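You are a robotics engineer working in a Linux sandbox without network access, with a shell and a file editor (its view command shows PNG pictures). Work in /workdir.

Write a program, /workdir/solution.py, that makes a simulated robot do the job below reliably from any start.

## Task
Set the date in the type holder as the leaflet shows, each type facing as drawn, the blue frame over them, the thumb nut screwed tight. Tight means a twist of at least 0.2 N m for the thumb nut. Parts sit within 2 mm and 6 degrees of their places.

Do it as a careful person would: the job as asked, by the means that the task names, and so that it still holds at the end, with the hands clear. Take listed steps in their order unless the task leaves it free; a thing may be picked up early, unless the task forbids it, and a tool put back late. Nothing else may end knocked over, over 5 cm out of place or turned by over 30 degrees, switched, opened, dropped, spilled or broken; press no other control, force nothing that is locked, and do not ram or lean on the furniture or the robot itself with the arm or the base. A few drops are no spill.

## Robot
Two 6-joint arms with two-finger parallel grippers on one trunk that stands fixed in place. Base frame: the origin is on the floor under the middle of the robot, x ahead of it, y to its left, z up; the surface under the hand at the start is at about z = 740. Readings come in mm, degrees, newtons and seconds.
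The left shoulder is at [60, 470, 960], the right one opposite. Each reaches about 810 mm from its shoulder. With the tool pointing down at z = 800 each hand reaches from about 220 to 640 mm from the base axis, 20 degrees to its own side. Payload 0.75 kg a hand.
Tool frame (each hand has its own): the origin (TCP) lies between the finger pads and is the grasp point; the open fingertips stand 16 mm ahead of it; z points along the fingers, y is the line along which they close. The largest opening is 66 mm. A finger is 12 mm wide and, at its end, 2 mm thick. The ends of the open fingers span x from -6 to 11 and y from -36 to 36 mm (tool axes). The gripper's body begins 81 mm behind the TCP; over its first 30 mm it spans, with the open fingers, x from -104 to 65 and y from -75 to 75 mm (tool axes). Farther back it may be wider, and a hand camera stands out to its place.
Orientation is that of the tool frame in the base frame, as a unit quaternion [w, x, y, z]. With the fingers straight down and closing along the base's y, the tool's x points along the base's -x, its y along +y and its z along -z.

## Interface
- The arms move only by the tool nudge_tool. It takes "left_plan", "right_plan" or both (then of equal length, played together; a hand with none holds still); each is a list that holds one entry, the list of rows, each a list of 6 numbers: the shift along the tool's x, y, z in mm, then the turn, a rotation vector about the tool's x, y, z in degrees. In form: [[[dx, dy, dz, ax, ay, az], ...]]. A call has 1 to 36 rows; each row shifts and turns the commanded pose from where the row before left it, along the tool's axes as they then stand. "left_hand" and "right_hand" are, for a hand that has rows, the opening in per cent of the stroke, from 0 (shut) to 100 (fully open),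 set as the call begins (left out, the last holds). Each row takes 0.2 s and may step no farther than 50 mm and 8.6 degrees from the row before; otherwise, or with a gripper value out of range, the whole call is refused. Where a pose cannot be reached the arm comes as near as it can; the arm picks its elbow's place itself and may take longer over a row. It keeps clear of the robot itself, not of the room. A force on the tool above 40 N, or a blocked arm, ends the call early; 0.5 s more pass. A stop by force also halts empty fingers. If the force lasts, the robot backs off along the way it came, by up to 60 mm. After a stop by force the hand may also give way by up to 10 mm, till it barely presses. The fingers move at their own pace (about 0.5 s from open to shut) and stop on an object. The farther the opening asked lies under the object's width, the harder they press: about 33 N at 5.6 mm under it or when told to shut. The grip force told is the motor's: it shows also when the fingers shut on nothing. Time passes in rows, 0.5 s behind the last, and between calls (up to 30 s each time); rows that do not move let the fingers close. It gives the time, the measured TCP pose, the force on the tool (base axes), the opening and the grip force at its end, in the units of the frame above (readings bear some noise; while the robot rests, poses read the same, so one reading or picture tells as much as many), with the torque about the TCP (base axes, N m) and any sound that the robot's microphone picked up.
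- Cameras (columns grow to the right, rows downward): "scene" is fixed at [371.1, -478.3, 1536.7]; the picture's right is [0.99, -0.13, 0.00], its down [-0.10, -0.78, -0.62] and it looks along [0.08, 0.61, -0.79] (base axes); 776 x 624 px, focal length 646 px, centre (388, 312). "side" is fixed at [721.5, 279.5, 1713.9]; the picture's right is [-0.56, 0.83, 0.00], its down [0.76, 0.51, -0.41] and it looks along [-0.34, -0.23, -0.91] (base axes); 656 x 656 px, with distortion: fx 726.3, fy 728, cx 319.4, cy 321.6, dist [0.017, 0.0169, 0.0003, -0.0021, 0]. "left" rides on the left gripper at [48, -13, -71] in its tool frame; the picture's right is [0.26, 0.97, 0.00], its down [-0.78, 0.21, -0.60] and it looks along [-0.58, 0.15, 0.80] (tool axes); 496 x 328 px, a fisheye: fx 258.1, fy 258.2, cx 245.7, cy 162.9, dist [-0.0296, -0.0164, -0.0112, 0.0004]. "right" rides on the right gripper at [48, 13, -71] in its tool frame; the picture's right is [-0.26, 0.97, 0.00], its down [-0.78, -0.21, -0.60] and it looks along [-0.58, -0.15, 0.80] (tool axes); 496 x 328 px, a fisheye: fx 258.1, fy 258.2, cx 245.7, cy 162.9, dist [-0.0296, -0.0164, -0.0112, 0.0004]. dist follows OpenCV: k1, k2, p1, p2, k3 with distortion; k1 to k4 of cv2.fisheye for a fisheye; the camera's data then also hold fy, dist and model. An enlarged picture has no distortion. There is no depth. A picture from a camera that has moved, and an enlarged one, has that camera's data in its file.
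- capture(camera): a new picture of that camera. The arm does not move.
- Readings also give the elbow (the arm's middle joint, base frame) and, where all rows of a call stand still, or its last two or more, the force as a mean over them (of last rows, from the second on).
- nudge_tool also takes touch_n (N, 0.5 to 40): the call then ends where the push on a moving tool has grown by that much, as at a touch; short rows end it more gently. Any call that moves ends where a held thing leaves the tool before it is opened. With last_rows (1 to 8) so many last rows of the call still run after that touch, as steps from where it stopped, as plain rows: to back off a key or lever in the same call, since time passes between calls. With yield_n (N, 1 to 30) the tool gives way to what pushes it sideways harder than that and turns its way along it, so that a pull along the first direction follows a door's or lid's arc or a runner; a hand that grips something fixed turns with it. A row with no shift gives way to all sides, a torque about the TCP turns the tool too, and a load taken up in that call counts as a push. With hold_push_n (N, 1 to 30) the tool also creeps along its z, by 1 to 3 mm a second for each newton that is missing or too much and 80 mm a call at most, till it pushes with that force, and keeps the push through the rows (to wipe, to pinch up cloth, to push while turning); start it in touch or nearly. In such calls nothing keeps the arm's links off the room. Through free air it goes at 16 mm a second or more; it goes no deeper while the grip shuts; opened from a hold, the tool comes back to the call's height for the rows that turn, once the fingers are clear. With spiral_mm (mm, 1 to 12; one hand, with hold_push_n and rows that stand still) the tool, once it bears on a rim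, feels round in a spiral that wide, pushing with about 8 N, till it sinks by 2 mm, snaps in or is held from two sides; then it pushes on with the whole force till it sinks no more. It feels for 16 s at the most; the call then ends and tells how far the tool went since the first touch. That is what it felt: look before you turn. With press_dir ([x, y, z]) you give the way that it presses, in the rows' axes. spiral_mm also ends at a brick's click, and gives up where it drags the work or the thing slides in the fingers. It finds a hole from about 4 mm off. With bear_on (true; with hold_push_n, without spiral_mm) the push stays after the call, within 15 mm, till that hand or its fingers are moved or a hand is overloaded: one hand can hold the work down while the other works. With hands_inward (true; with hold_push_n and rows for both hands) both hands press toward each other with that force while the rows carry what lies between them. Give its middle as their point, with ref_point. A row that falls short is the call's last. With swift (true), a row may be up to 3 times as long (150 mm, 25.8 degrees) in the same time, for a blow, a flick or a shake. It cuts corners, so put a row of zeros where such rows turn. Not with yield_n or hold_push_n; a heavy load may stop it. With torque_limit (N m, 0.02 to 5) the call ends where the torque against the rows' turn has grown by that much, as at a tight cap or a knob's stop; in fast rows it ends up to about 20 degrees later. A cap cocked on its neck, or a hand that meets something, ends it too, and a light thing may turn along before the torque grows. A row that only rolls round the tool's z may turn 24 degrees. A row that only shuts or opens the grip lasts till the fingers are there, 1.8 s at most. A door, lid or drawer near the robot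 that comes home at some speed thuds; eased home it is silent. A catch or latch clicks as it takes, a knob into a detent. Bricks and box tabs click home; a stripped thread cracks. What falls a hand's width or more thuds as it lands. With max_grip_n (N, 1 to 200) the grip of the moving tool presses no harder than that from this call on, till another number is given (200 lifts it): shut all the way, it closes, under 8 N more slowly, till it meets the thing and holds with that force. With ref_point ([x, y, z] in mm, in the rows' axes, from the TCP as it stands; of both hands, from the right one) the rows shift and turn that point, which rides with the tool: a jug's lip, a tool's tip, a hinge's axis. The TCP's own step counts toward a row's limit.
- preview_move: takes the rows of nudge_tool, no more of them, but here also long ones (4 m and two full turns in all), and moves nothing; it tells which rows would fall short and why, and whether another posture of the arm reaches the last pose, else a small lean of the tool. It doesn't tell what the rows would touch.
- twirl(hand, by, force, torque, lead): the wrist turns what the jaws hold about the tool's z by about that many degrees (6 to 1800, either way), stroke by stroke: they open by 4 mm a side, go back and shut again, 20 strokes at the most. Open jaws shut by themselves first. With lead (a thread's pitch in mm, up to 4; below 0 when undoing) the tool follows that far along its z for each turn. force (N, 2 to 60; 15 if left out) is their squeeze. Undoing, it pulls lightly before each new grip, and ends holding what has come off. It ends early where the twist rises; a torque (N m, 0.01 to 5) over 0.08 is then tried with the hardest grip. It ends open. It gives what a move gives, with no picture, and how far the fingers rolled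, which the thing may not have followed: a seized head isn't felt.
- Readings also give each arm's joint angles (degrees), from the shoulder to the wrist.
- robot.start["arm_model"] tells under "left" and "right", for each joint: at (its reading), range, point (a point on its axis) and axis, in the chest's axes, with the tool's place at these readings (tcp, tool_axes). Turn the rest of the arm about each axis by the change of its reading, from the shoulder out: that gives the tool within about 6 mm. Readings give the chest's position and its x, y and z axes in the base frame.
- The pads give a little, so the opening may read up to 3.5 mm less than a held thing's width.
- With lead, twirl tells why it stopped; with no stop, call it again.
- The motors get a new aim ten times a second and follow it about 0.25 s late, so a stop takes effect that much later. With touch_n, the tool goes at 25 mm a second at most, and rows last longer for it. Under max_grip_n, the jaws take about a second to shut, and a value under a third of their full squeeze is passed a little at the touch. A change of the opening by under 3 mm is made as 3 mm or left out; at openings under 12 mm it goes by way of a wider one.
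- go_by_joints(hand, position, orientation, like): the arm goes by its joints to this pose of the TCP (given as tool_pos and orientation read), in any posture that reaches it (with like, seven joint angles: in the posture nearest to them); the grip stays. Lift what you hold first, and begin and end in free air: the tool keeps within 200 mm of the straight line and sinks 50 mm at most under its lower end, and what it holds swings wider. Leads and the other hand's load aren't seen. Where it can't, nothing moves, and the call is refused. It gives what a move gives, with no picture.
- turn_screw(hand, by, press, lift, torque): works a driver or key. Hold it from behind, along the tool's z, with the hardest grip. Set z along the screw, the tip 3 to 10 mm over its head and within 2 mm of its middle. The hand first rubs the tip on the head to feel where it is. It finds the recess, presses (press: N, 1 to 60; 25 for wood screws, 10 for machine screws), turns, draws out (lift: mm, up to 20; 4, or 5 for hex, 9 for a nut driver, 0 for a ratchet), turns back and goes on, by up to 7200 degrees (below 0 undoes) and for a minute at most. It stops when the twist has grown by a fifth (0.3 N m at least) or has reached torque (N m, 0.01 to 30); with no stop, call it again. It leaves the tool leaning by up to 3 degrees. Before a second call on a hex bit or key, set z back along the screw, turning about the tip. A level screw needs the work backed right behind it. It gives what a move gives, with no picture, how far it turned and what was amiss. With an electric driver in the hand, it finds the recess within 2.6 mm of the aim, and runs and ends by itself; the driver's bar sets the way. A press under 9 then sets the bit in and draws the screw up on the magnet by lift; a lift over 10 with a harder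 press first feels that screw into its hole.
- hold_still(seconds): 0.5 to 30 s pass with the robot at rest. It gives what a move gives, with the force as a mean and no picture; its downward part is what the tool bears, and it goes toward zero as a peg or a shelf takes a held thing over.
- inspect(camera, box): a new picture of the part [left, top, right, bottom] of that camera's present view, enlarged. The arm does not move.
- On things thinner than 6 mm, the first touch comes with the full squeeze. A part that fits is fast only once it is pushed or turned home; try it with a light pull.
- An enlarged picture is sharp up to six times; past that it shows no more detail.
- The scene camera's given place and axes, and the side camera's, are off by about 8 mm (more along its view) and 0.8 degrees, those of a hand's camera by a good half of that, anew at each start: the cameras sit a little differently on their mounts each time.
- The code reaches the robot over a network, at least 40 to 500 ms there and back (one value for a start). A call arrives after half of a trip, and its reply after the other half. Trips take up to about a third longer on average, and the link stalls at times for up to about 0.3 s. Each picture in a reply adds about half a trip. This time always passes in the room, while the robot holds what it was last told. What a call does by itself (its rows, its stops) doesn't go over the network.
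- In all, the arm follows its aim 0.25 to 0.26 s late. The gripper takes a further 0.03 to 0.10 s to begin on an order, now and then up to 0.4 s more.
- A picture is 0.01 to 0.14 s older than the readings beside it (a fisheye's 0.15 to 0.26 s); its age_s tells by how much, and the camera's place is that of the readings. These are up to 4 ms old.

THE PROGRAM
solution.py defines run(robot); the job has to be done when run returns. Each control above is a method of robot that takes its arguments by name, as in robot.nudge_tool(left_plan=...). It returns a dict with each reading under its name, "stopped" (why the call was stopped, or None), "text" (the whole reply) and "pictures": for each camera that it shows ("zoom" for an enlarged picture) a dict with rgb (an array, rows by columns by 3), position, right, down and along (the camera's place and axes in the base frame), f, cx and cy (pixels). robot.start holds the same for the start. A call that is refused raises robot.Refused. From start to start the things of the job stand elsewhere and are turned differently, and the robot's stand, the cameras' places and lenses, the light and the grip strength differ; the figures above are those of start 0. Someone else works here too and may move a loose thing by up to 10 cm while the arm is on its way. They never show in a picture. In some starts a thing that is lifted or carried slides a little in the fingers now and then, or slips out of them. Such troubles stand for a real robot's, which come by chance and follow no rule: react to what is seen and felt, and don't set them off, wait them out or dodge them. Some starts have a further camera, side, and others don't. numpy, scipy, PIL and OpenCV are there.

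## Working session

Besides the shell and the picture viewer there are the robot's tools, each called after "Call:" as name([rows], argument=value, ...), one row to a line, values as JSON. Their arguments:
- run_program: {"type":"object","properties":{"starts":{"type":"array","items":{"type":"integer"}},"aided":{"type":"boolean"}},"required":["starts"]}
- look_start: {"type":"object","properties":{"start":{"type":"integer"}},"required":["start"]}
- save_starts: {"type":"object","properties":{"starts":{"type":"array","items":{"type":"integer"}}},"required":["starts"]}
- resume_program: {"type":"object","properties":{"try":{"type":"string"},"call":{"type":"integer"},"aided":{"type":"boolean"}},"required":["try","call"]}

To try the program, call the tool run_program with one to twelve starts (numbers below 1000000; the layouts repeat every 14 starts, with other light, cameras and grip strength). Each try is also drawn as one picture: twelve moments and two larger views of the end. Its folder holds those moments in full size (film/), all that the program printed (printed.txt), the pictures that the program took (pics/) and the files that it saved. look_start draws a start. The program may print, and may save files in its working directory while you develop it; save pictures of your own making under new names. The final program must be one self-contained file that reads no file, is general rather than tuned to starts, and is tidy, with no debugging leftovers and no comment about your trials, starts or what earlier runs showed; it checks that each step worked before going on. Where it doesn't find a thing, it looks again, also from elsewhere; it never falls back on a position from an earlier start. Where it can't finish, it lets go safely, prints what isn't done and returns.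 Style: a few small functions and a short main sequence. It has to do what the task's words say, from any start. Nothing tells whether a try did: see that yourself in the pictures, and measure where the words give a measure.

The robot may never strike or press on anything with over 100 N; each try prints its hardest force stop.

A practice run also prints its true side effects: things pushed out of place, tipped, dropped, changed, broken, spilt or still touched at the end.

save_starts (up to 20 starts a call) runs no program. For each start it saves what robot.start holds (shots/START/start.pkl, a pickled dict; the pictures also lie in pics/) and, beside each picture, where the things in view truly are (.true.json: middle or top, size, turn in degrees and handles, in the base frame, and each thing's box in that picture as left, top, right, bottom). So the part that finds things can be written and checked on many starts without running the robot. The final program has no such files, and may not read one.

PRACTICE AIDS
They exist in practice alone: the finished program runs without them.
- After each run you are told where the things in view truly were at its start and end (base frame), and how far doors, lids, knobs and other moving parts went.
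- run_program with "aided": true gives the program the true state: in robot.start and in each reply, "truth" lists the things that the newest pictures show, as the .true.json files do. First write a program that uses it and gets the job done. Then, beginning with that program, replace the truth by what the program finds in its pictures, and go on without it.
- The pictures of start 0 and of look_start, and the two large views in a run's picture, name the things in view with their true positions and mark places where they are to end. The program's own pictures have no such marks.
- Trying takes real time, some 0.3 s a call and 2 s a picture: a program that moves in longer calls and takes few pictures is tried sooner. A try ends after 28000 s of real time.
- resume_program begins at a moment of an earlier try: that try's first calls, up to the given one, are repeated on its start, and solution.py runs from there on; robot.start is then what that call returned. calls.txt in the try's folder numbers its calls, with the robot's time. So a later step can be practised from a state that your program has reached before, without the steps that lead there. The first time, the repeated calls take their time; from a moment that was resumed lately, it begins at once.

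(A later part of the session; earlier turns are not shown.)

View /workdir/v/m0.png

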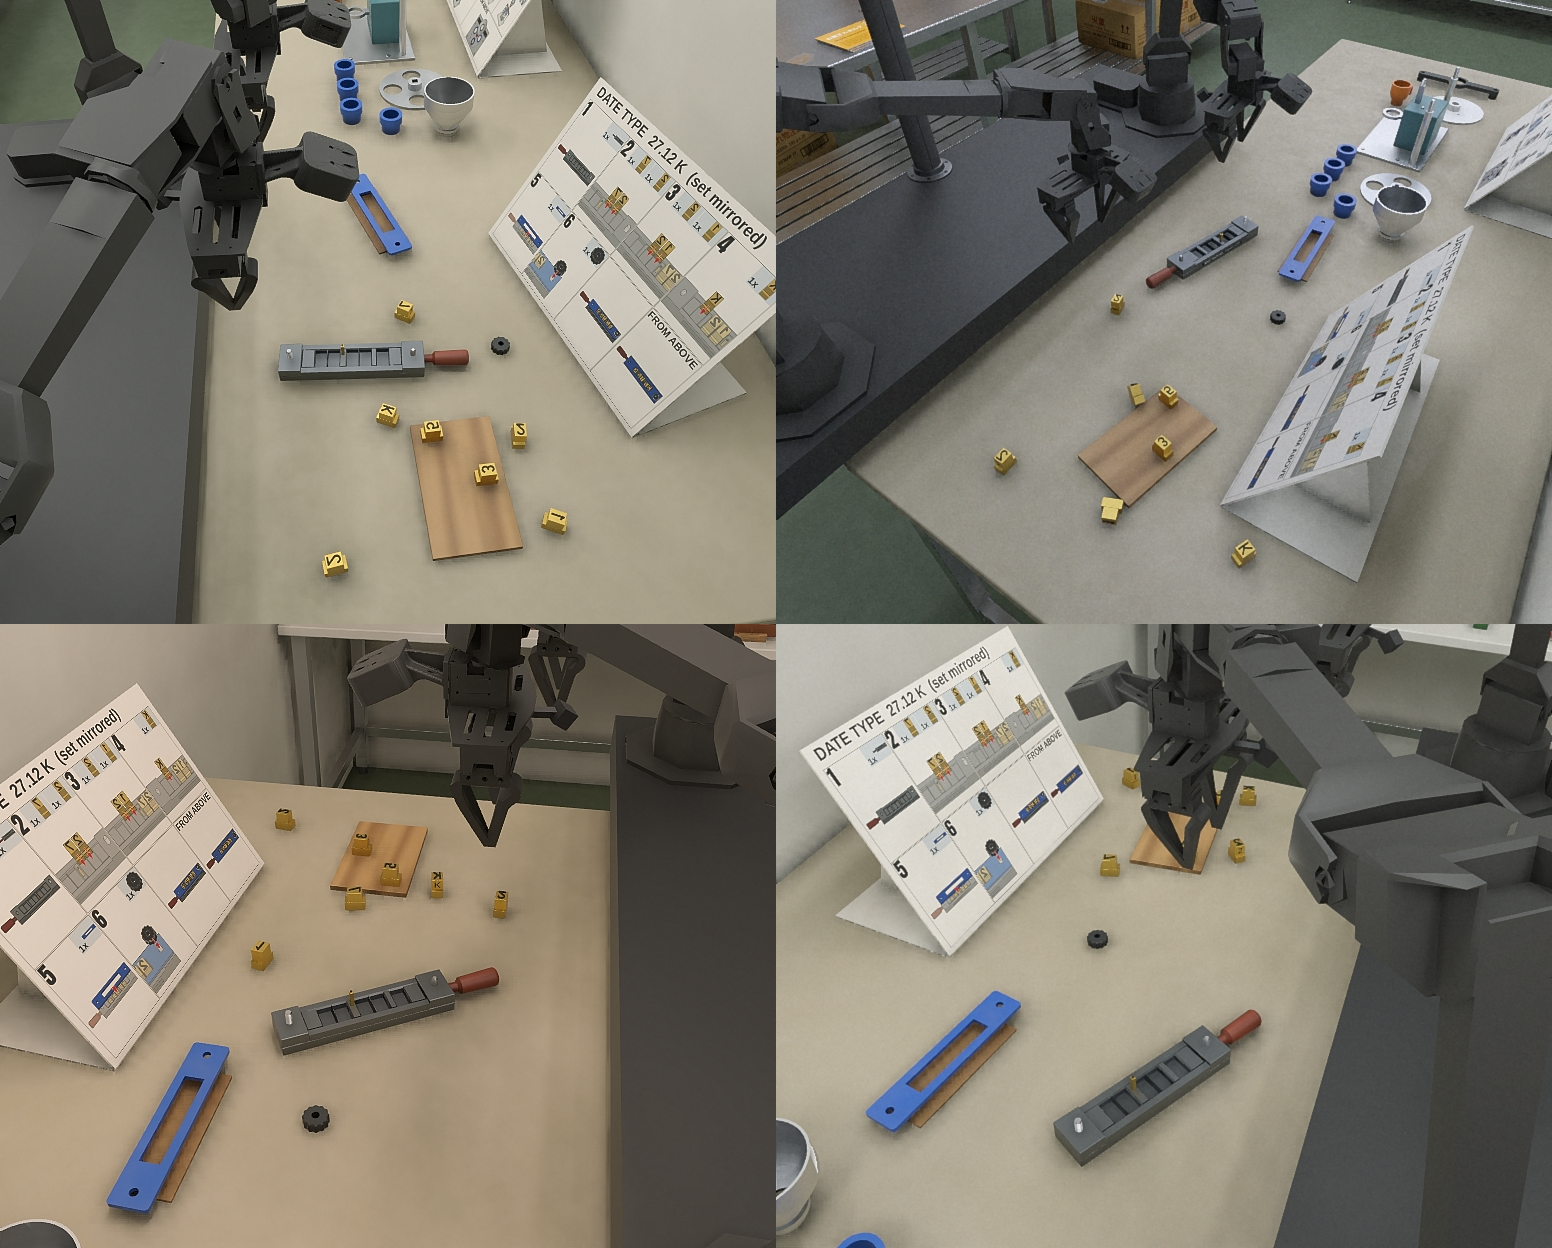

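View /workdir/v/m4.png

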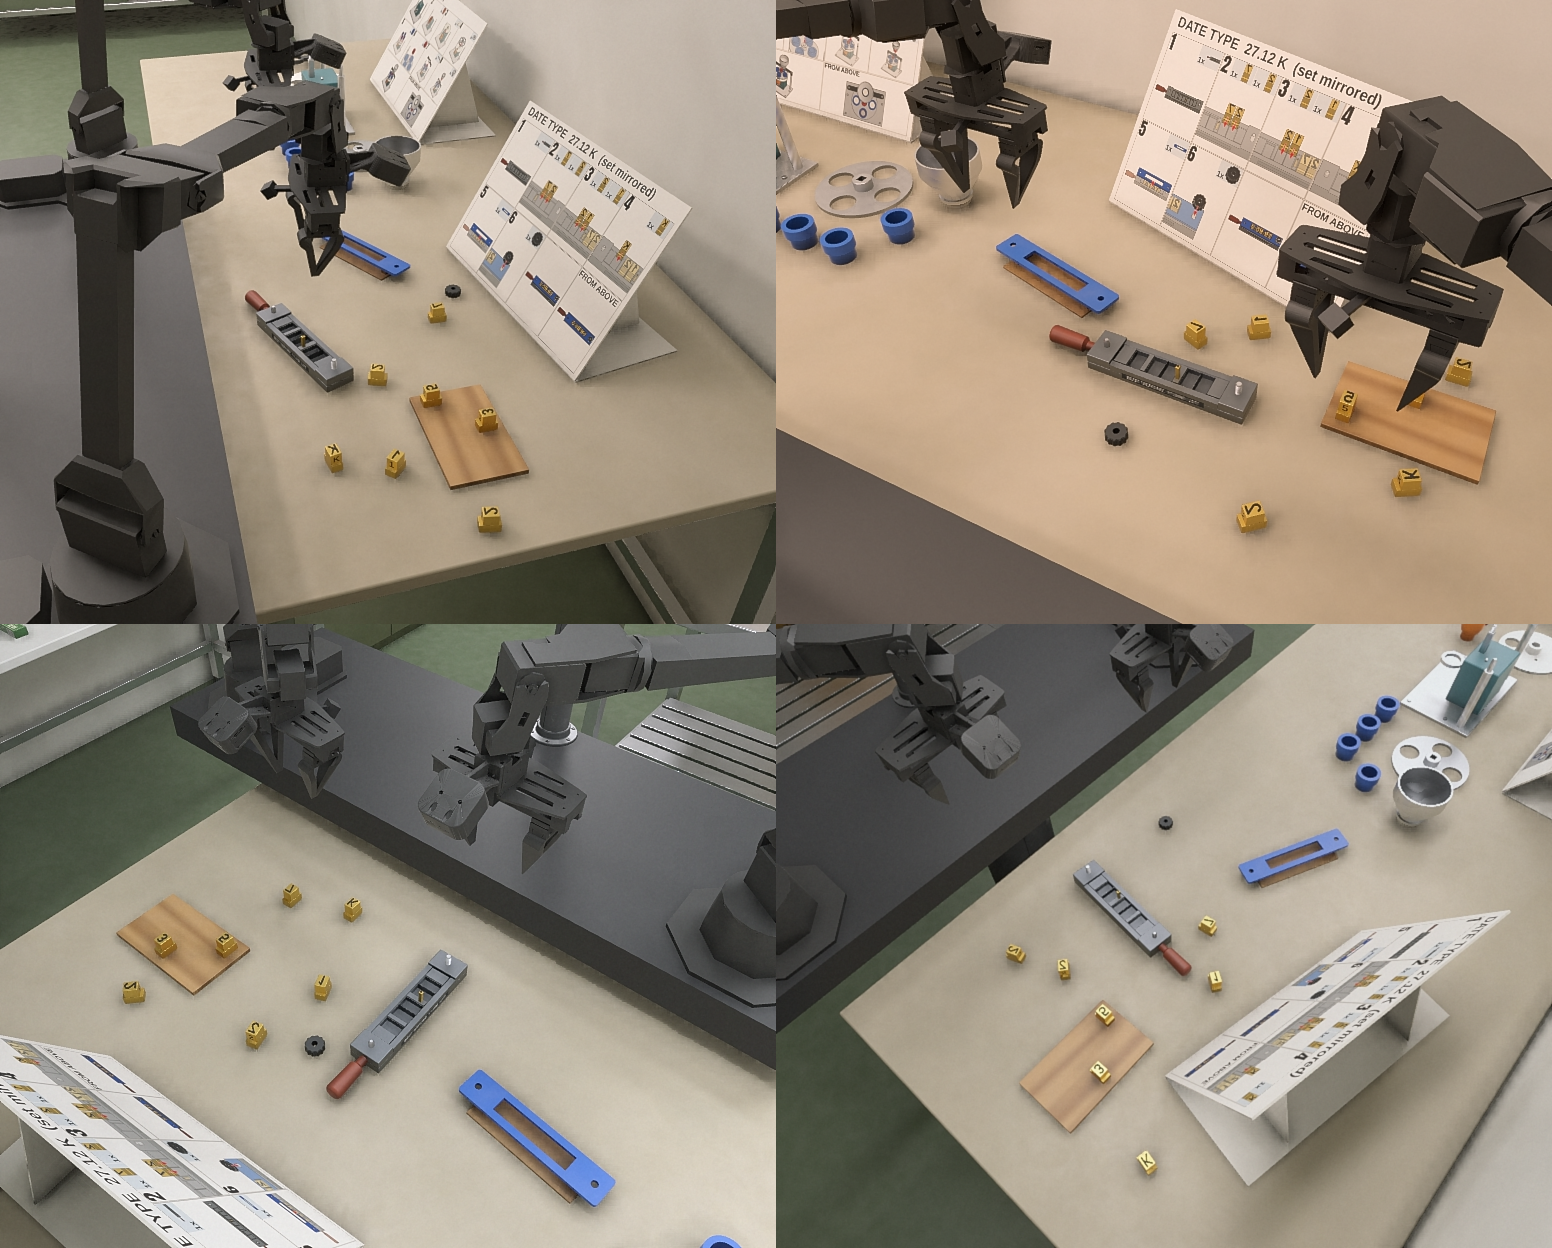

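View /workdir/v/m8.png

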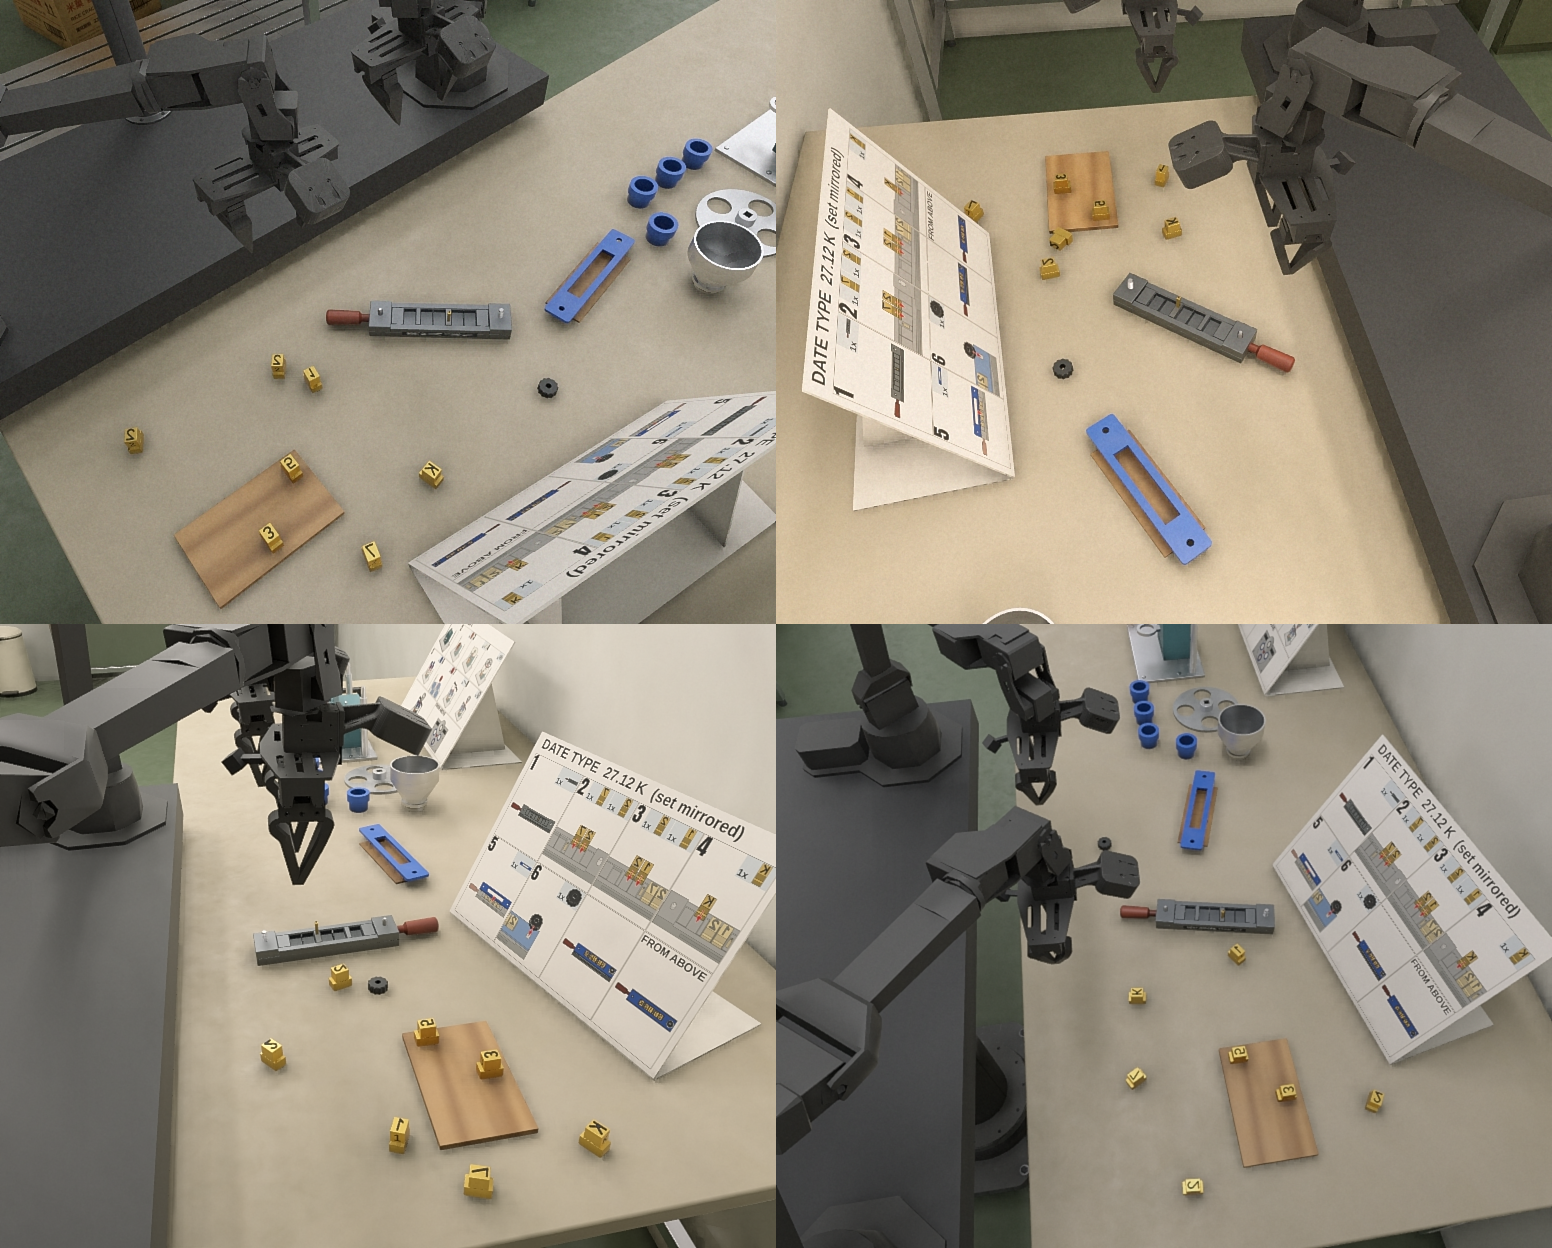

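```bash
tail -n +200 /tmp/all.txt | grep -E "^---|90$|45$|tilt"
```

```text
--- 15 ['scene', 'right', 'left', 'side'] [312.2, 166.7, 1043.5] [384.1, -161.2, 980.7] [ 867.8 -354.6 1614.9] 555.9 (624, 776, 3)
    figure one type [517.0, -346.0, 748.0] [16.0, 28.0, 31.0] 115.0 90
    figure seven type [435.0, -176.0, 760.0] [16.0, 28.0, 31.0] -122.0 45
--- 16 ['scene', 'right', 'left', 'side'] [269.2, 108.5, 1062.8] [321.2, -146.5, 1032.8] [ 297.7  781.4 1420.5] 804.8 (624, 776, 3)
--- 17 ['scene', 'right', 'left', 'side'] [310.7, 169.9, 1080.0] [369.8, -191.9, 978.8] [ 808.7 -505.3 1583.4] 554.0 (624, 776, 3)
--- 18 ['scene', 'right', 'left', 'side'] [330.9, 125.0, 992.5] [369.5, -193.8, 995.8] [ 131.7 -719.3 1394.4] 822.3 (624, 776, 3)
--- 19 ['scene', 'right', 'left', 'side'] [344.7, 310.4, 1061.1] [281.3, -62.4, 1073.3] [ 517.6  857.1 1350.6] 702.4 (624, 776, 3)
```

```bash
cd /workdir; cat > solution.py <<'E'
def run(robot):
    for box in ([330,20,650,320],[380,60,500,180],[480,80,600,200],[340,130,500,270],[260,300,500,440],[200,220,360,330],[520,340,720,500],[310,410,370,460],[540,380,600,430],[340,330,440,410],[420,350,500,430]):
        r=robot.inspect(camera="scene",box=box)
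        print(box,{k:(v if k!='rgb' else v.shape) for k,v in r['pictures']['zoom'].items()}, r['text'])
    print(r.keys())
E
```

```text
(no output)
```

Call:
run_program(starts=[5], aided=true)

```text
start 5: the program ran to its end; ended at 5 s after 11 calls; force stops 0; side effects: none; picture: runs/002_start5/film.png
truly, at the start (base frame, mm): type holder middle [485.0, 165.0, 761.0], turned -89.0 degrees; figure one type middle [610.0, 65.0, 755.0], turned 35.0 degrees; letter kay type middle [458.0, -165.0, 755.0], turned -150.0 degrees; figure two type middle [345.0, -30.0, 755.0], turned -138.0 degrees; figure seven type middle [562.0, 134.0, 755.0], turned 158.0 degrees; figure two type middle [647.0, -184.0, 755.0], turned 3.0 degrees; blue clamp frame middle [582.0, 358.0, 758.0], turned -104.0 degrees; thumb nut middle [382.0, 151.0, 746.0], turned 63.0 degrees; frame rest middle [582.0, 358.0, 748.0], turned -104.0 degrees; figure five type middle [526.0, -76.0, 763.0], turned -90.0 degrees; type board middle [555.0, -145.0, 744.0], turned -90.0 degrees; figure three type middle [584.0, -145.0, 763.0], turned -90.0 degrees; blue dosing cup middle [565.0, 620.0, 758.0], turned -90.0 degrees; steel hopper middle [675.0, 600.0, 786.0], turned -90.0 degrees; blue dosing cup middle [490.0, 665.0, 758.0], turned -90.0 degrees; date type leaflet middle [807.0, 155.0, 873.0], turned -108.0 degrees
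truly, at the end (base frame, mm): type holder middle [485.0, 165.0, 761.0], turned -89.0 degrees; figure one type middle [610.0, 65.0, 755.0], turned 35.0 degrees; letter kay type middle [458.0, -165.0, 755.0], turned -150.0 degrees; figure two type middle [345.0, -30.0, 755.0], turned -138.0 degrees; figure seven type middle [562.0, 134.0, 755.0], turned 158.0 degrees; figure two type middle [647.0, -184.0, 755.0], turned 3.0 degrees; blue clamp frame middle [582.0, 358.0, 758.0], turned -104.0 degrees; thumb nut middle [382.0, 151.0, 746.0], turned 63.0 degrees; frame rest middle [582.0, 358.0, 748.0], turned -104.0 degrees; figure five type middle [526.0, -76.0, 763.0], turned -90.0 degrees; type board middle [555.0, -145.0, 744.0], turned -90.0 degrees; figure three type middle [584.0, -145.0, 763.0], turned -90.0 degrees; blue dosing cup middle [565.0, 620.0, 758.0], turned -90.0 degrees; steel hopper middle [675.0, 600.0, 786.0], turned -90.0 degrees; blue dosing cup middle [490.0, 665.0, 758.0], turned -90.0 degrees; date type leaflet middle [807.0, 155.0, 873.0], turned -108.0 degrees
: 3467.9, 'cx': 245.4, 'cy': 811.2, 'age_s': 0.088, 'rgb': (624, 776, 3)} 4.46 times; it has an f, cx and cy of its own
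[260, 300, 500, 440] {'position': array([ -83.7, -143.4, 1475.7]), 'right': array([ 0.4502, -0.8929,  0.    ]), 'down': array([-0.6197, -0.3124, -0.72  ]), 'along': array([ 0.6429,  0.3241, -0.694 ]), 'f': 2515.7, 'cx': 413.9, 'cy': 124.5, 'age_s': 0.093, 'rgb': (624, 776, 3)} 3.23 times; it has an f, cx and cy of its own
[200, 220, 360, 330] {'position': array([ -83.7, -143.4, 1475.7]), 'right': array([ 0.4502, -0.8929,  0.    ]), 'down': array([-0.6197, -0.3124, -0.72  ]), 'along': array([ 0.6429,  0.3241, -0.694 ]), 'f': 3773.5, 'cx': 911.8, 'cy': 491.4, 'age_s': 0.097, 'rgb': (624, 776, 3)} 4.85 times; it has an f, cx and cy of its own
[520, 340, 720, 500] {'position': array([ -83.7, -143.4, 1475.7]), 'right': array([ 0.4502, -0.8929,  0.    ]), 'down': array([-0.6197, -0.3124, -0.72  ]), 'along': array([ 0.6429,  0.3241, -0.694 ]), 'f': 3018.8, 'cx': -512.2, 'cy': -107.0, 'age_s': 0.089, 'rgb': (624, 776, 3)} 3.88 times; it has an f, cx and cy of its own
[310, 410, 370, 460] {'position': array([ -83.7, -143.4, 1475.7]), 'right': array([ 0.4502, -0.8929,  0.    ]), 'down': array([-0.6197, -0.3124, -0.72  ]), 'along': array([ 0.6429,  0.3241, -0.694 ]), 'f': 9710.1, 'cx': 987.0, 'cy': -1223.0, 'age_s': 0.104, 'rgb': (624, 776, 3)} 12.48 times; it has an f, cx and cy of its own
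[540, 380, 600, 430] {'position': array([ -83.7, -143.4, 1475.7]), 'right': array([ 0.4502, -0.8929,  0.    ]), 'down': array([-0.6197, -0.3124, -0.72  ]), 'along': array([ 0.6429,  0.3241, -0.694 ]), 'f': 9710.1, 'cx': -1883.4, 'cy': -848.6, 'age_s': 0.109, 'rgb': (624, 776, 3)} 12.48 times; it has an f, cx and cy of its own
[340, 330, 440, 410] {'position': array([ -83.7, -143.4, 1475.7]), 'right': array([ 0.4502, -0.8929,  0.    ]), 'down': array([-0.6197, -0.3124, -0.72  ]), 'along': array([ 0.6429,  0.3241, -0.694 ]), 'f': 6037.7, 'cx': 372.5, 'cy': -138.1, 'age_s': 0.08, 'rgb': (624, 776, 3)} 7.76 times; it has an f, cx and cy of its own
[420, 350, 500, 430] {'position': array([ -83.7, -143.4, 1475.7]), 'right': array([ 0.4502, -0.8929,  0.    ]), 'down': array([-0.6197, -0.3124, -0.72  ]), 'along': array([ 0.6429,  0.3241, -0.694 ]), 'f': 6068.8, 'cx': -173.6, 'cy': -296.4, 'age_s': 0.085, 'rgb': (624, 776, 3)} 7.80 times; it has an f, cx and cy of its own
dict_keys(['stopped', 'text', '7.80 times; it has an f, cx and cy of its own', 'truth', 'pictures'])
```

```bash
cd /workdir; ls -R runs | head -60; cat runs/002_start5/calls.txt; cat > mont.py <<'E'
import sys,cv2,numpy as np,glob
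def mont(files,out,cols=2,scale=1.0,label=True):
    ims=[cv2.imread(f) if isinstance(f,str) else f for f in files]
    ims=[cv2.resize(i,None,fx=scale,fy=scale,interpolation=cv2.INTER_AREA if scale<1 else cv2.INTER_CUBIC) for i in ims]
    h=max(i.shape[0] for i in ims);w=max(i.shape[1] for i in ims)
    rows=(len(ims)+cols-1)//cols
    M=np.zeros((rows*h,cols*w,3),np.uint8)
    for k,i in enumerate(ims):
        r,c=divmod(k,cols);M[r*h:r*h+i.shape[0],c*w:c*w+i.shape[1]]=i
        if label and isinstance(files[k],str): cv2.putText(M,files[k].split('/')[-1][:-4],(c*w+3,r*h+14),0,0.45,(0,0,255),1)
    cv2.imwrite(out,M)
if __name__=='__main__':
    mont(sys.argv[4:],sys.argv[1],int(sys.argv[2]),float(sys.argv[3]))
E
ls runs/002_start5/pics/*zoom*.png | head -4 | xargs python3 mont.py v/a.png 2 1; ls runs/002_start5/pics/*zoom*.png | tail -7 | head -6| xargs python3 mont.py v/b.png 3 0.8
```

```text
runs:
002_start5

runs/002_start5:
calls.txt
film
film.png
pics
printed.txt
solution.py

runs/002_start5/film:
00_0s.png
01_0s.png
02_0s.png
03_0s.png
04_0s.png
05_0s.png
06_5s.png
07_5s.png
08_5s.png
09_5s.png
10_5s.png
11_5s.png

runs/002_start5/pics:
000_left.json
000_left.png
000_right.json
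000_right.png
000_scene.json
000_scene.png
000_side.json
000_side.png
001_zoom.json
001_zoom.png
002_zoom.json
002_zoom.png
003_zoom.json
003_zoom.png
004_zoom.json
004_zoom.png
005_zoom.json
005_zoom.png
006_zoom.json
006_zoom.png
007_zoom.json
007_zoom.png
008_zoom.json
008_zoom.png
009_zoom.json
009_zoom.png
010_zoom.json
010_zoom.png
011_zoom.json
011_zoom.png
1 0.2 s inspect
2 0.6 s inspect
3 1.1 s inspect
4 1.5 s inspect
5 1.9 s inspect
6 2.4 s inspect
7 2.8 s inspect
8 3.3 s inspect
9 3.7 s inspect
10 4.2 s inspect
11 4.6 s inspect
```

View /workdir/v/a.png

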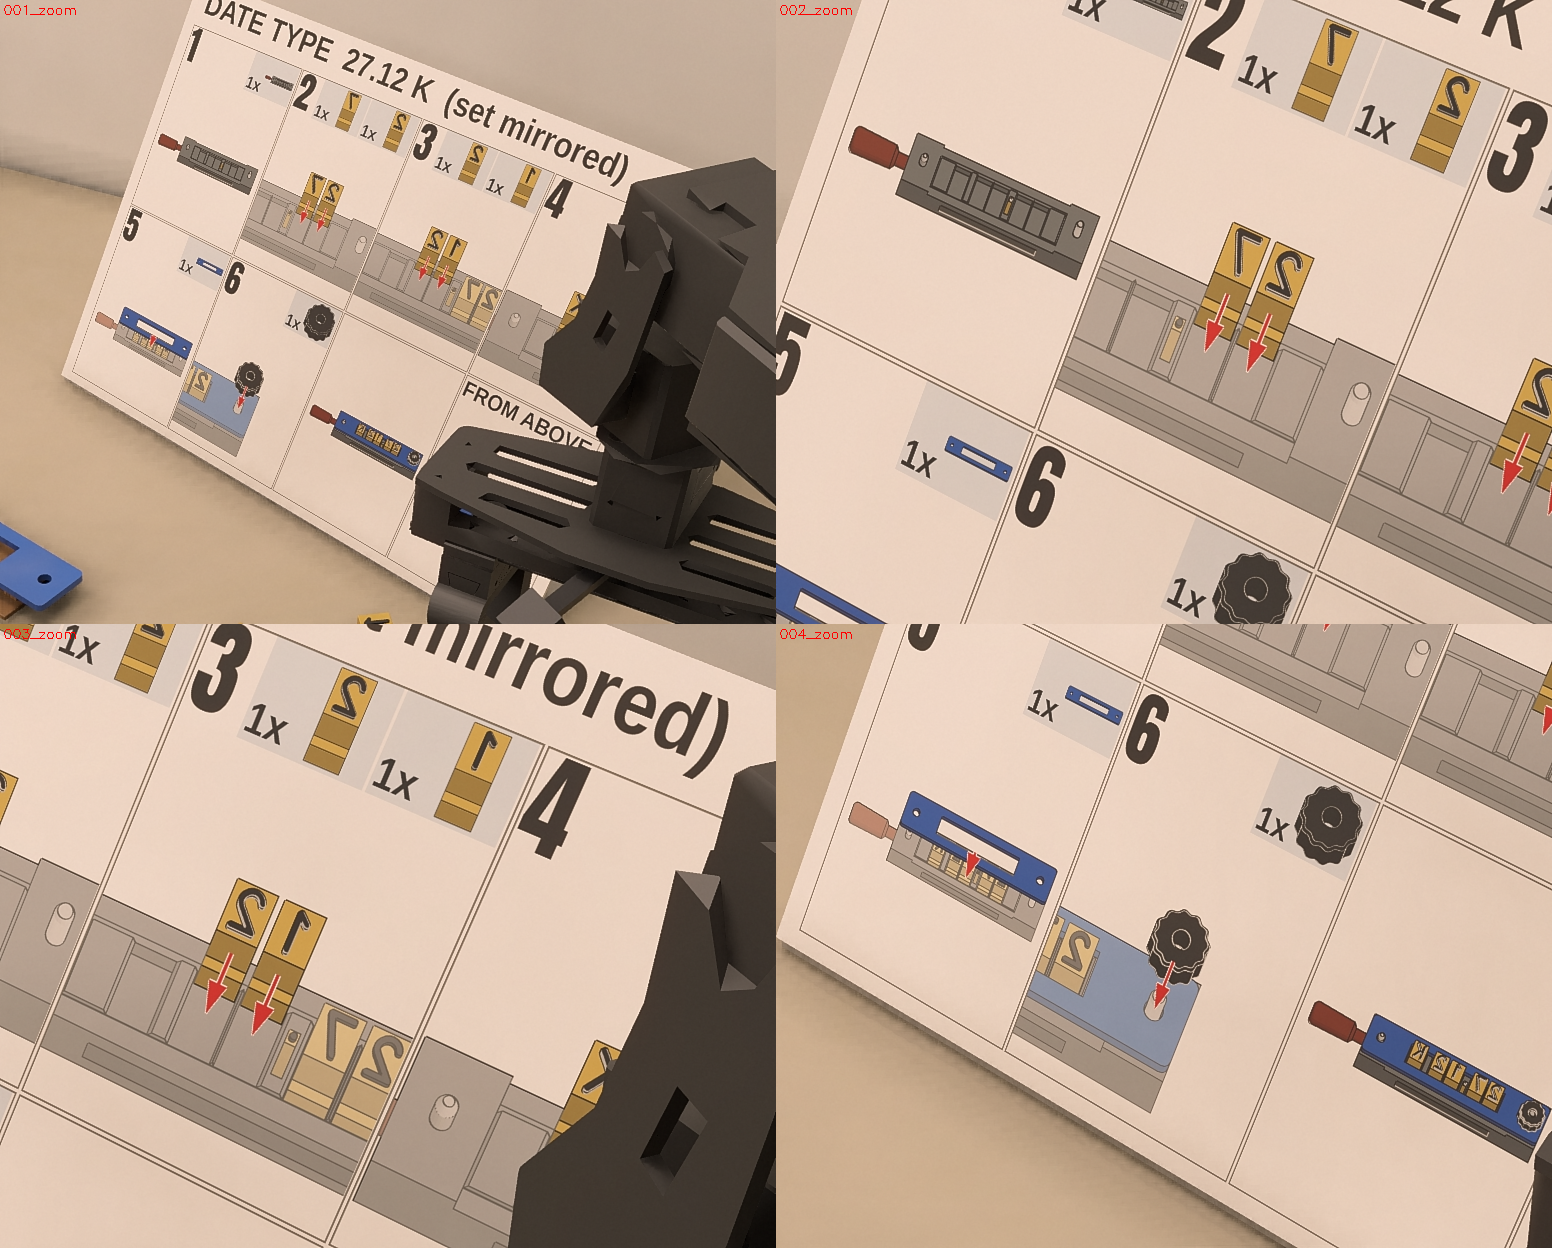

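View /workdir/v/b.png

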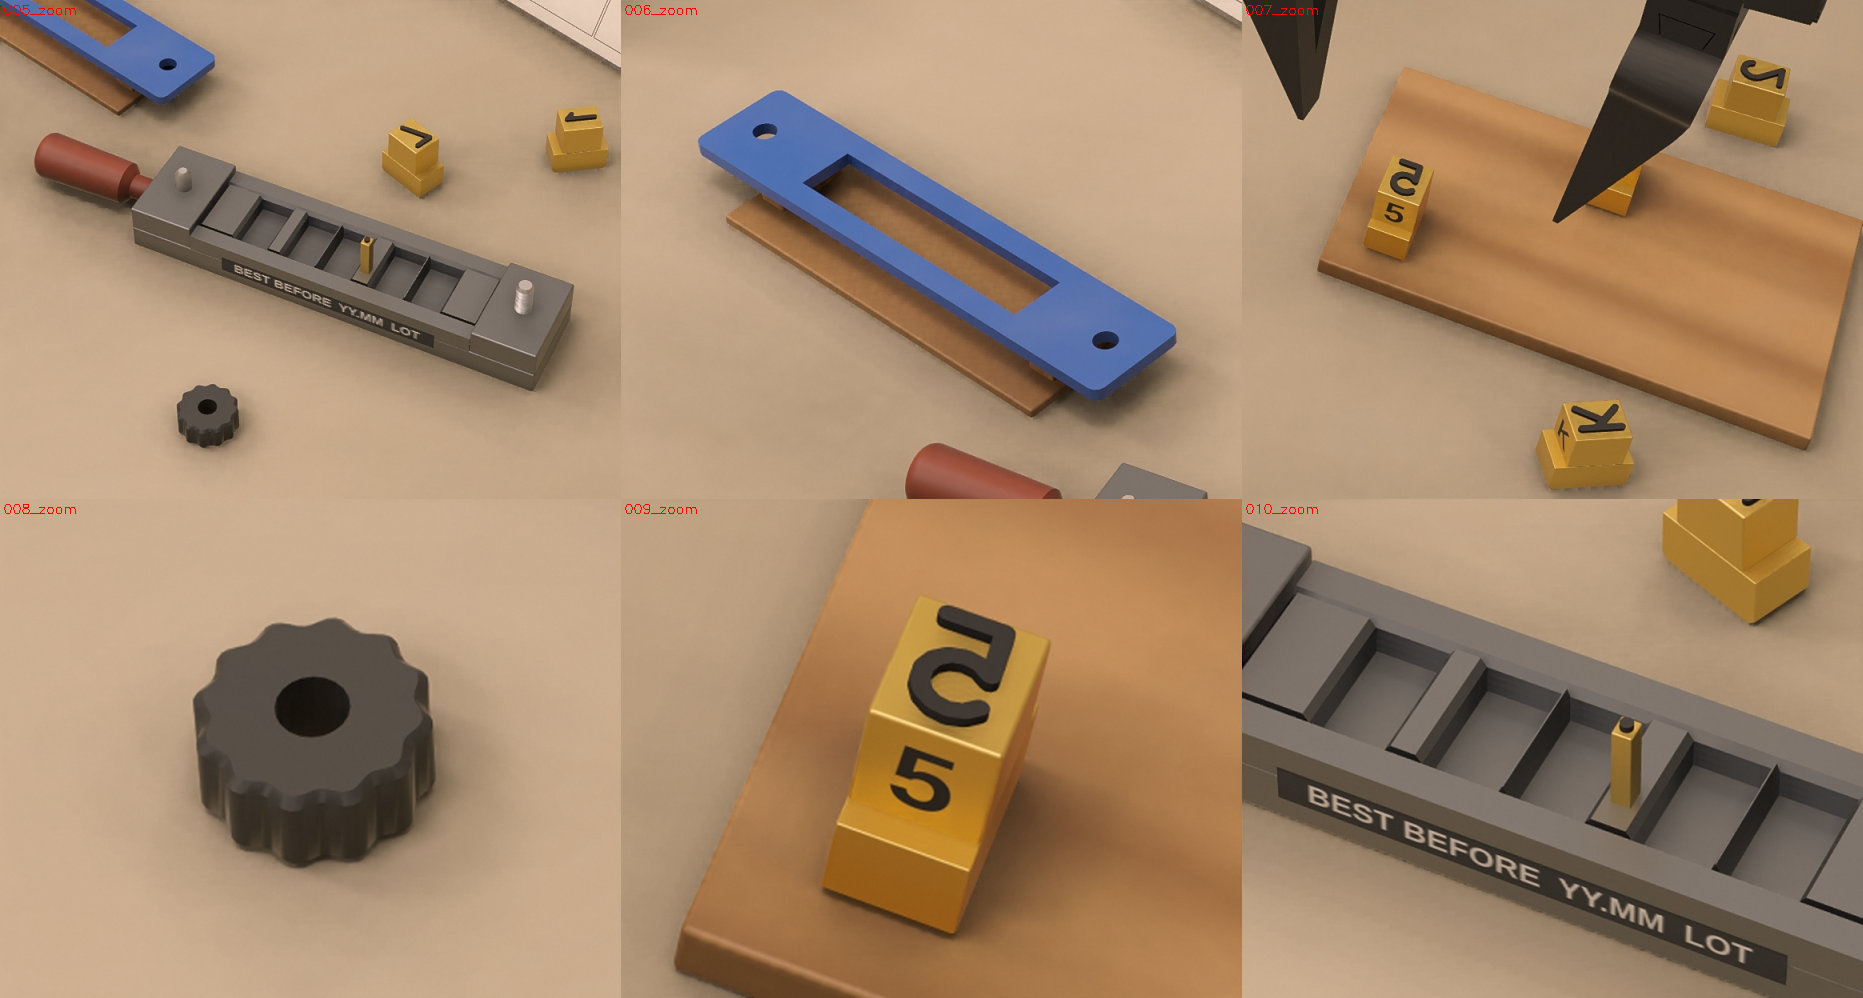

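View /workdir/runs/002_start5/film.png

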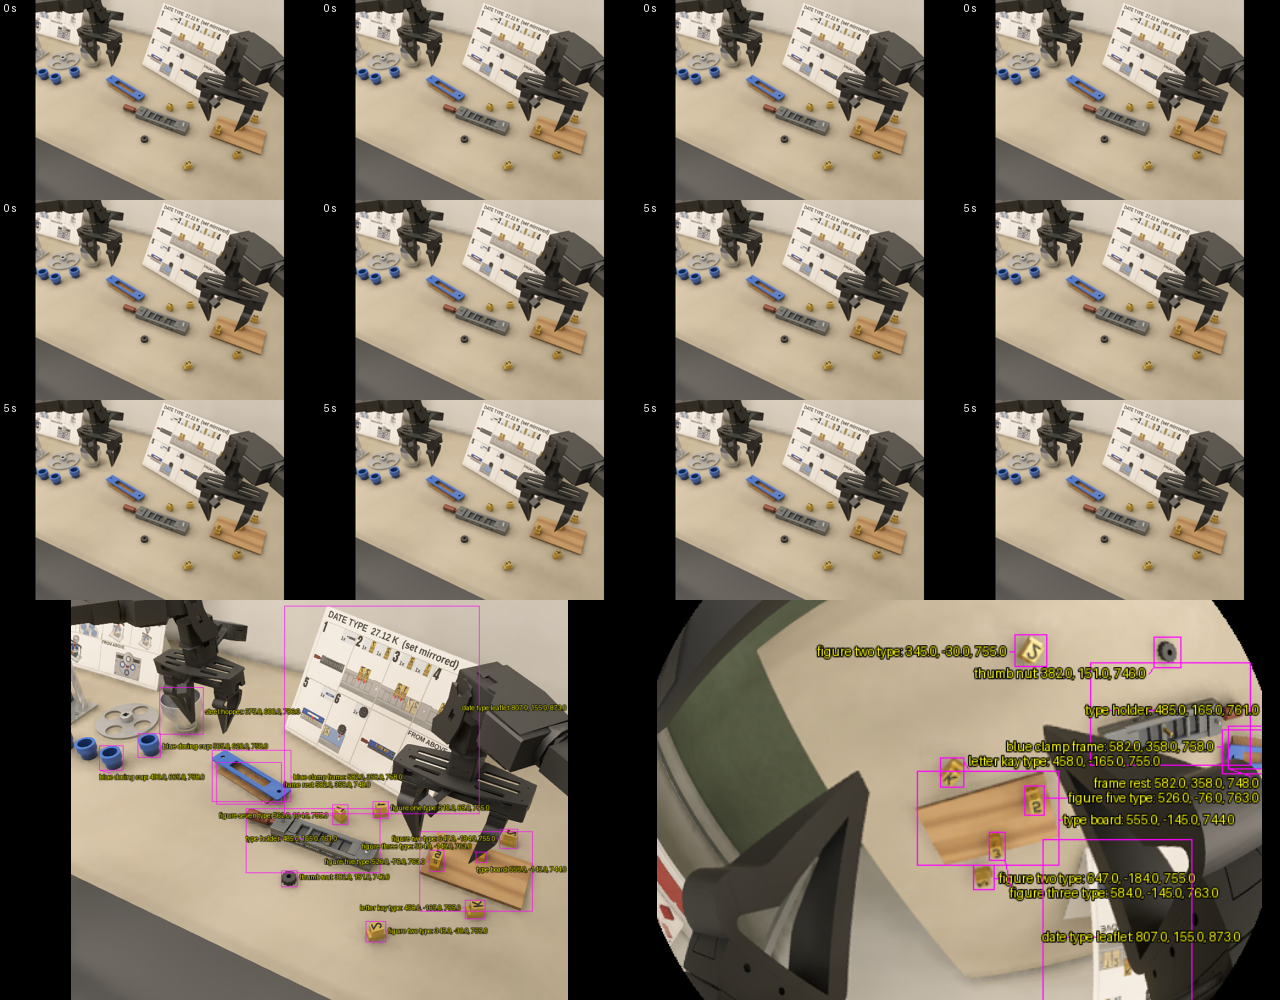

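```bash
cd /workdir; python3 -c "
import json,glob,pickle,numpy as np
for s in range(14):
    d=pickle.load(open(f'shots/{s}/start.pkl','rb'))
    m=d['arm_model']['right']; P=np.array(m['point'])
    print('---',s,P[1],d['arm_model']['left']['point'][1],d['chest position'], np.round([np.linalg.norm(P[3]-P[1]),np.linalg.norm(P[5]-P[3]),np.linalg.norm(P[5]-m['tcp'])],1), d['pictures']['right']['f'],d['pictures']['right']['rgb'].shape,d['pictures']['right'].get('model'))
    th={}
    for f in glob.glob(f'shots/{s}/pics/*.true.json'):
        for x in json.load(open(f))['things']: th[(x['name'],tuple(x['centre']))]=x
    o=[]
    for x in th.values():
        n=x['name']; c=np.array(x['centre'][:2])
        if n.endswith(' type') and 'five' not in n and 'three' not in n or n in('thumb nut','blue clamp frame','type holder'):
            o.append('%s L%d R%d'%(n.split()[1] if n.endswith('type') else n.split()[-1],np.linalg.norm(c-[60,470]),np.linalg.norm(c-[60,-470])))
        if 'leaflet' in n: o.append('%s %s %s'%(n,x['centre'],x['yaw']))
    print('; '.join(o))
"
cat > solution.py <<'E'
import numpy as np, time, os, sys
def run(robot):
    print(os.getcwd(), sys.path[:3], [a for a in dir(robot) if not a.startswith('_')])
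    print(robot.start['truth'] if 'truth' in robot.start else None)
    def show(tag,r):
        print(tag, r['time_s'], r['right_tool_pos'], r['right_orientation'], r['right_contact_force'], r['stopped'], list(r.get('pictures',{})))
    t=time.time()
    r=robot.nudge_tool(right_plan=[[[0,0,0,0,0,0]]]); print(r['text']); print(r.keys()); show('zero',r)
    for k in range(3):
        r=robot.nudge_tool(right_plan=[[[0,0,0,0,0,0]]]); show('zero',r)
    r=robot.nudge_tool(right_plan=[[[-20,-20,40,0,0,0]]*5]); show('down',r)
    for k in range(2):
        r=robot.nudge_tool(right_plan=[[[0,0,0,0,0,0]]]); show('zero',r)
    for d in ([1,0,0],[-1,0,0],[0,1,0],[0,-1,0],[0,0,1],[0,0,-1]):
      for k in range(5):
        r=robot.nudge_tool(right_plan=[[d+[0,0,0]]]); show(d,r)
    print(time.time()-t)
    r=robot.hold_still(seconds=1); print(r['text'])
    r=robot.preview_move(right_plan=[[[-500,0,0,0,0,0]]]); print(r['text'])
    r=robot.capture(camera='right'); print(r['text'])
    r=robot.inspect(camera='right',box=[200,50,320,130]); print(r['text'], {k:(v if k!='rgb' else v.shape) for k,v in r['pictures']['zoom'].items()})
    r=robot.go_by_joints(hand='right',position=[400,-200,900],orientation=[0,0,1,0]); print(r['text'])
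    print(time.time()-t)
E
```

```text
--- 0 [  60. -470.    0.] [60.0, 470.0, 0.0] [-0.0, -0.1, 960.1] [305.8 300.  199.8] 258.1 (328, 496, 3) fisheye
holder L546 R633; one L873 R602; kay L625 R562; two L773 R651; seven L529 R733; two L749 R366; frame L409 R920; nut L681 R758
--- 1 [  60. -470.    0.] [60.0, 470.0, 0.0] [0.1, 0.1, 959.9] [305.9 299.9 199.8] 258.1 (328, 496, 3) fisheye
holder L406 R704; one L935 R473; kay L994 R654; two L889 R304; seven L746 R476; two L551 R496; frame L476 R893; nut L601 R751; date type leaflet [719.0, -41.0, 873.0] -88.0
--- 2 [  60. -470.    0.] [60.0, 470.0, 0.0] [0.0, 0.1, 960.0] [305.8 300.1 199.7] 258.1 (328, 496, 3) fisheye
holder L539 R654; one L706 R728; kay L732 R458; two L991 R635; seven L746 R572; two L666 R415; frame L574 R930; nut L464 R824
--- 3 [  60. -470.    0.] [60.0, 470.0, 0.0] [-0.0, -0.1, 960.0] [305.9 300.1 199.7] 258.1 (328, 496, 3) fisheye
holder L409 R696; one L1031 R565; kay L955 R363; two L803 R390; seven L798 R584; two L927 R406; frame L566 R875; nut L658 R640
--- 4 [  60. -470.    0.] [60.0, 470.0, 0.0] [-0.1, 0.0, 960.0] [305.8 300.  199.7] 258.1 (328, 496, 3) fisheye
holder L508 R560; one L822 R381; kay L764 R336; two L968 R421; seven L664 R698; two L674 R512; frame L478 R829; nut L664 R780
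--- 5 [  60. -470.    0.] [60.0, 470.0, 0.0] [-0.1, -0.0, 960.1] [305.8 300.  199.7] 258.1 (328, 496, 3) fisheye
holder L523 R764; one L683 R767; kay L749 R501; two L575 R524; seven L604 R785; two L878 R652; frame L533 R978; nut L453 R699; date type leaflet [807.0, 155.0, 873.0] -108.0
--- 6 [  60. -470.    0.] [60.0, 470.0, 0.0] [-0.1, 0.1, 960.1] [305.9 300.  199.7] 258.1 (328, 496, 3) fisheye
holder L478 R718; one L577 R629; kay L558 R494; two L844 R634; seven L661 R437; two L668 R694; frame L389 R933; nut L591 R718
--- 7 [  60. -470.    0.] [60.0, 470.0, 0.0] [-0.1, -0.2, 960.0] [305.9 300.  199.7] 258.1 (328, 496, 3) fisheye
holder L654 R553; one L770 R688; kay L1046 R672; two L768 R441; seven L667 R678; two L765 R356; frame L563 R859; nut L433 R664
--- 8 [  60. -470.    0.] [60.0, 470.0, 0.0] [0.0, 0.0, 960.0] [305.8 300.  199.8] 258.1 (328, 496, 3) fisheye
holder L496 R665; one L633 R508; kay L739 R684; two L820 R291; seven L849 R643; two L631 R459; frame L456 R945; nut L615 R836
--- 9 [  60. -470.    0.] [60.0, 470.0, 0.0] [0.1, 0.1, 960.1] [305.8 300.  199.8] 258.1 (328, 496, 3) fisheye
holder L532 R587; one L818 R368; kay L706 R445; two L805 R582; seven L947 R671; two L769 R632; frame L466 R840; nut L642 R742
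--- 10 [  60. -470.    0.] [60.0, 470.0, 0.0] [-0.0, 0.0, 960.2] [305.9 300.  199.8] 258.1 (328, 496, 3) fisheye
holder L472 R725; one L770 R432; kay L917 R588; two L523 R629; seven L865 R451; two L582 R464; frame L481 R989; nut L568 R641
--- 11 [  60. -470.    0.] [60.0, 470.0, 0.0] [0.0, 0.1, 960.0] [305.9 300.1 199.7] 258.1 (328, 496, 3) fisheye
holder L656 R717; one L757 R697; kay L680 R528; two L963 R418; seven L789 R425; two L1059 R717; frame L577 R938; nut L421 R794
--- 12 [  60. -470.    0.] [60.0, 470.0, 0.0] [0.1, -0.0, 960.1] [305.9 300.1 199.7] 258.1 (328, 496, 3) fisheye
holder L564 R614; one L744 R546; kay L761 R423; two L1020 R615; seven L773 R344; two L709 R745; frame L614 R865; nut L489 R806
--- 13 [  60. -470.    0.] [60.0, 470.0, 0.0] [-0.0, 0.1, 960.0] [305.9 300.  199.7] 258.1 (328, 496, 3) fisheye
holder L669 R545; one L993 R429; kay L950 R230; two L711 R439; seven L822 R654; two L747 R507; frame L593 R812; nut L439 R829
```

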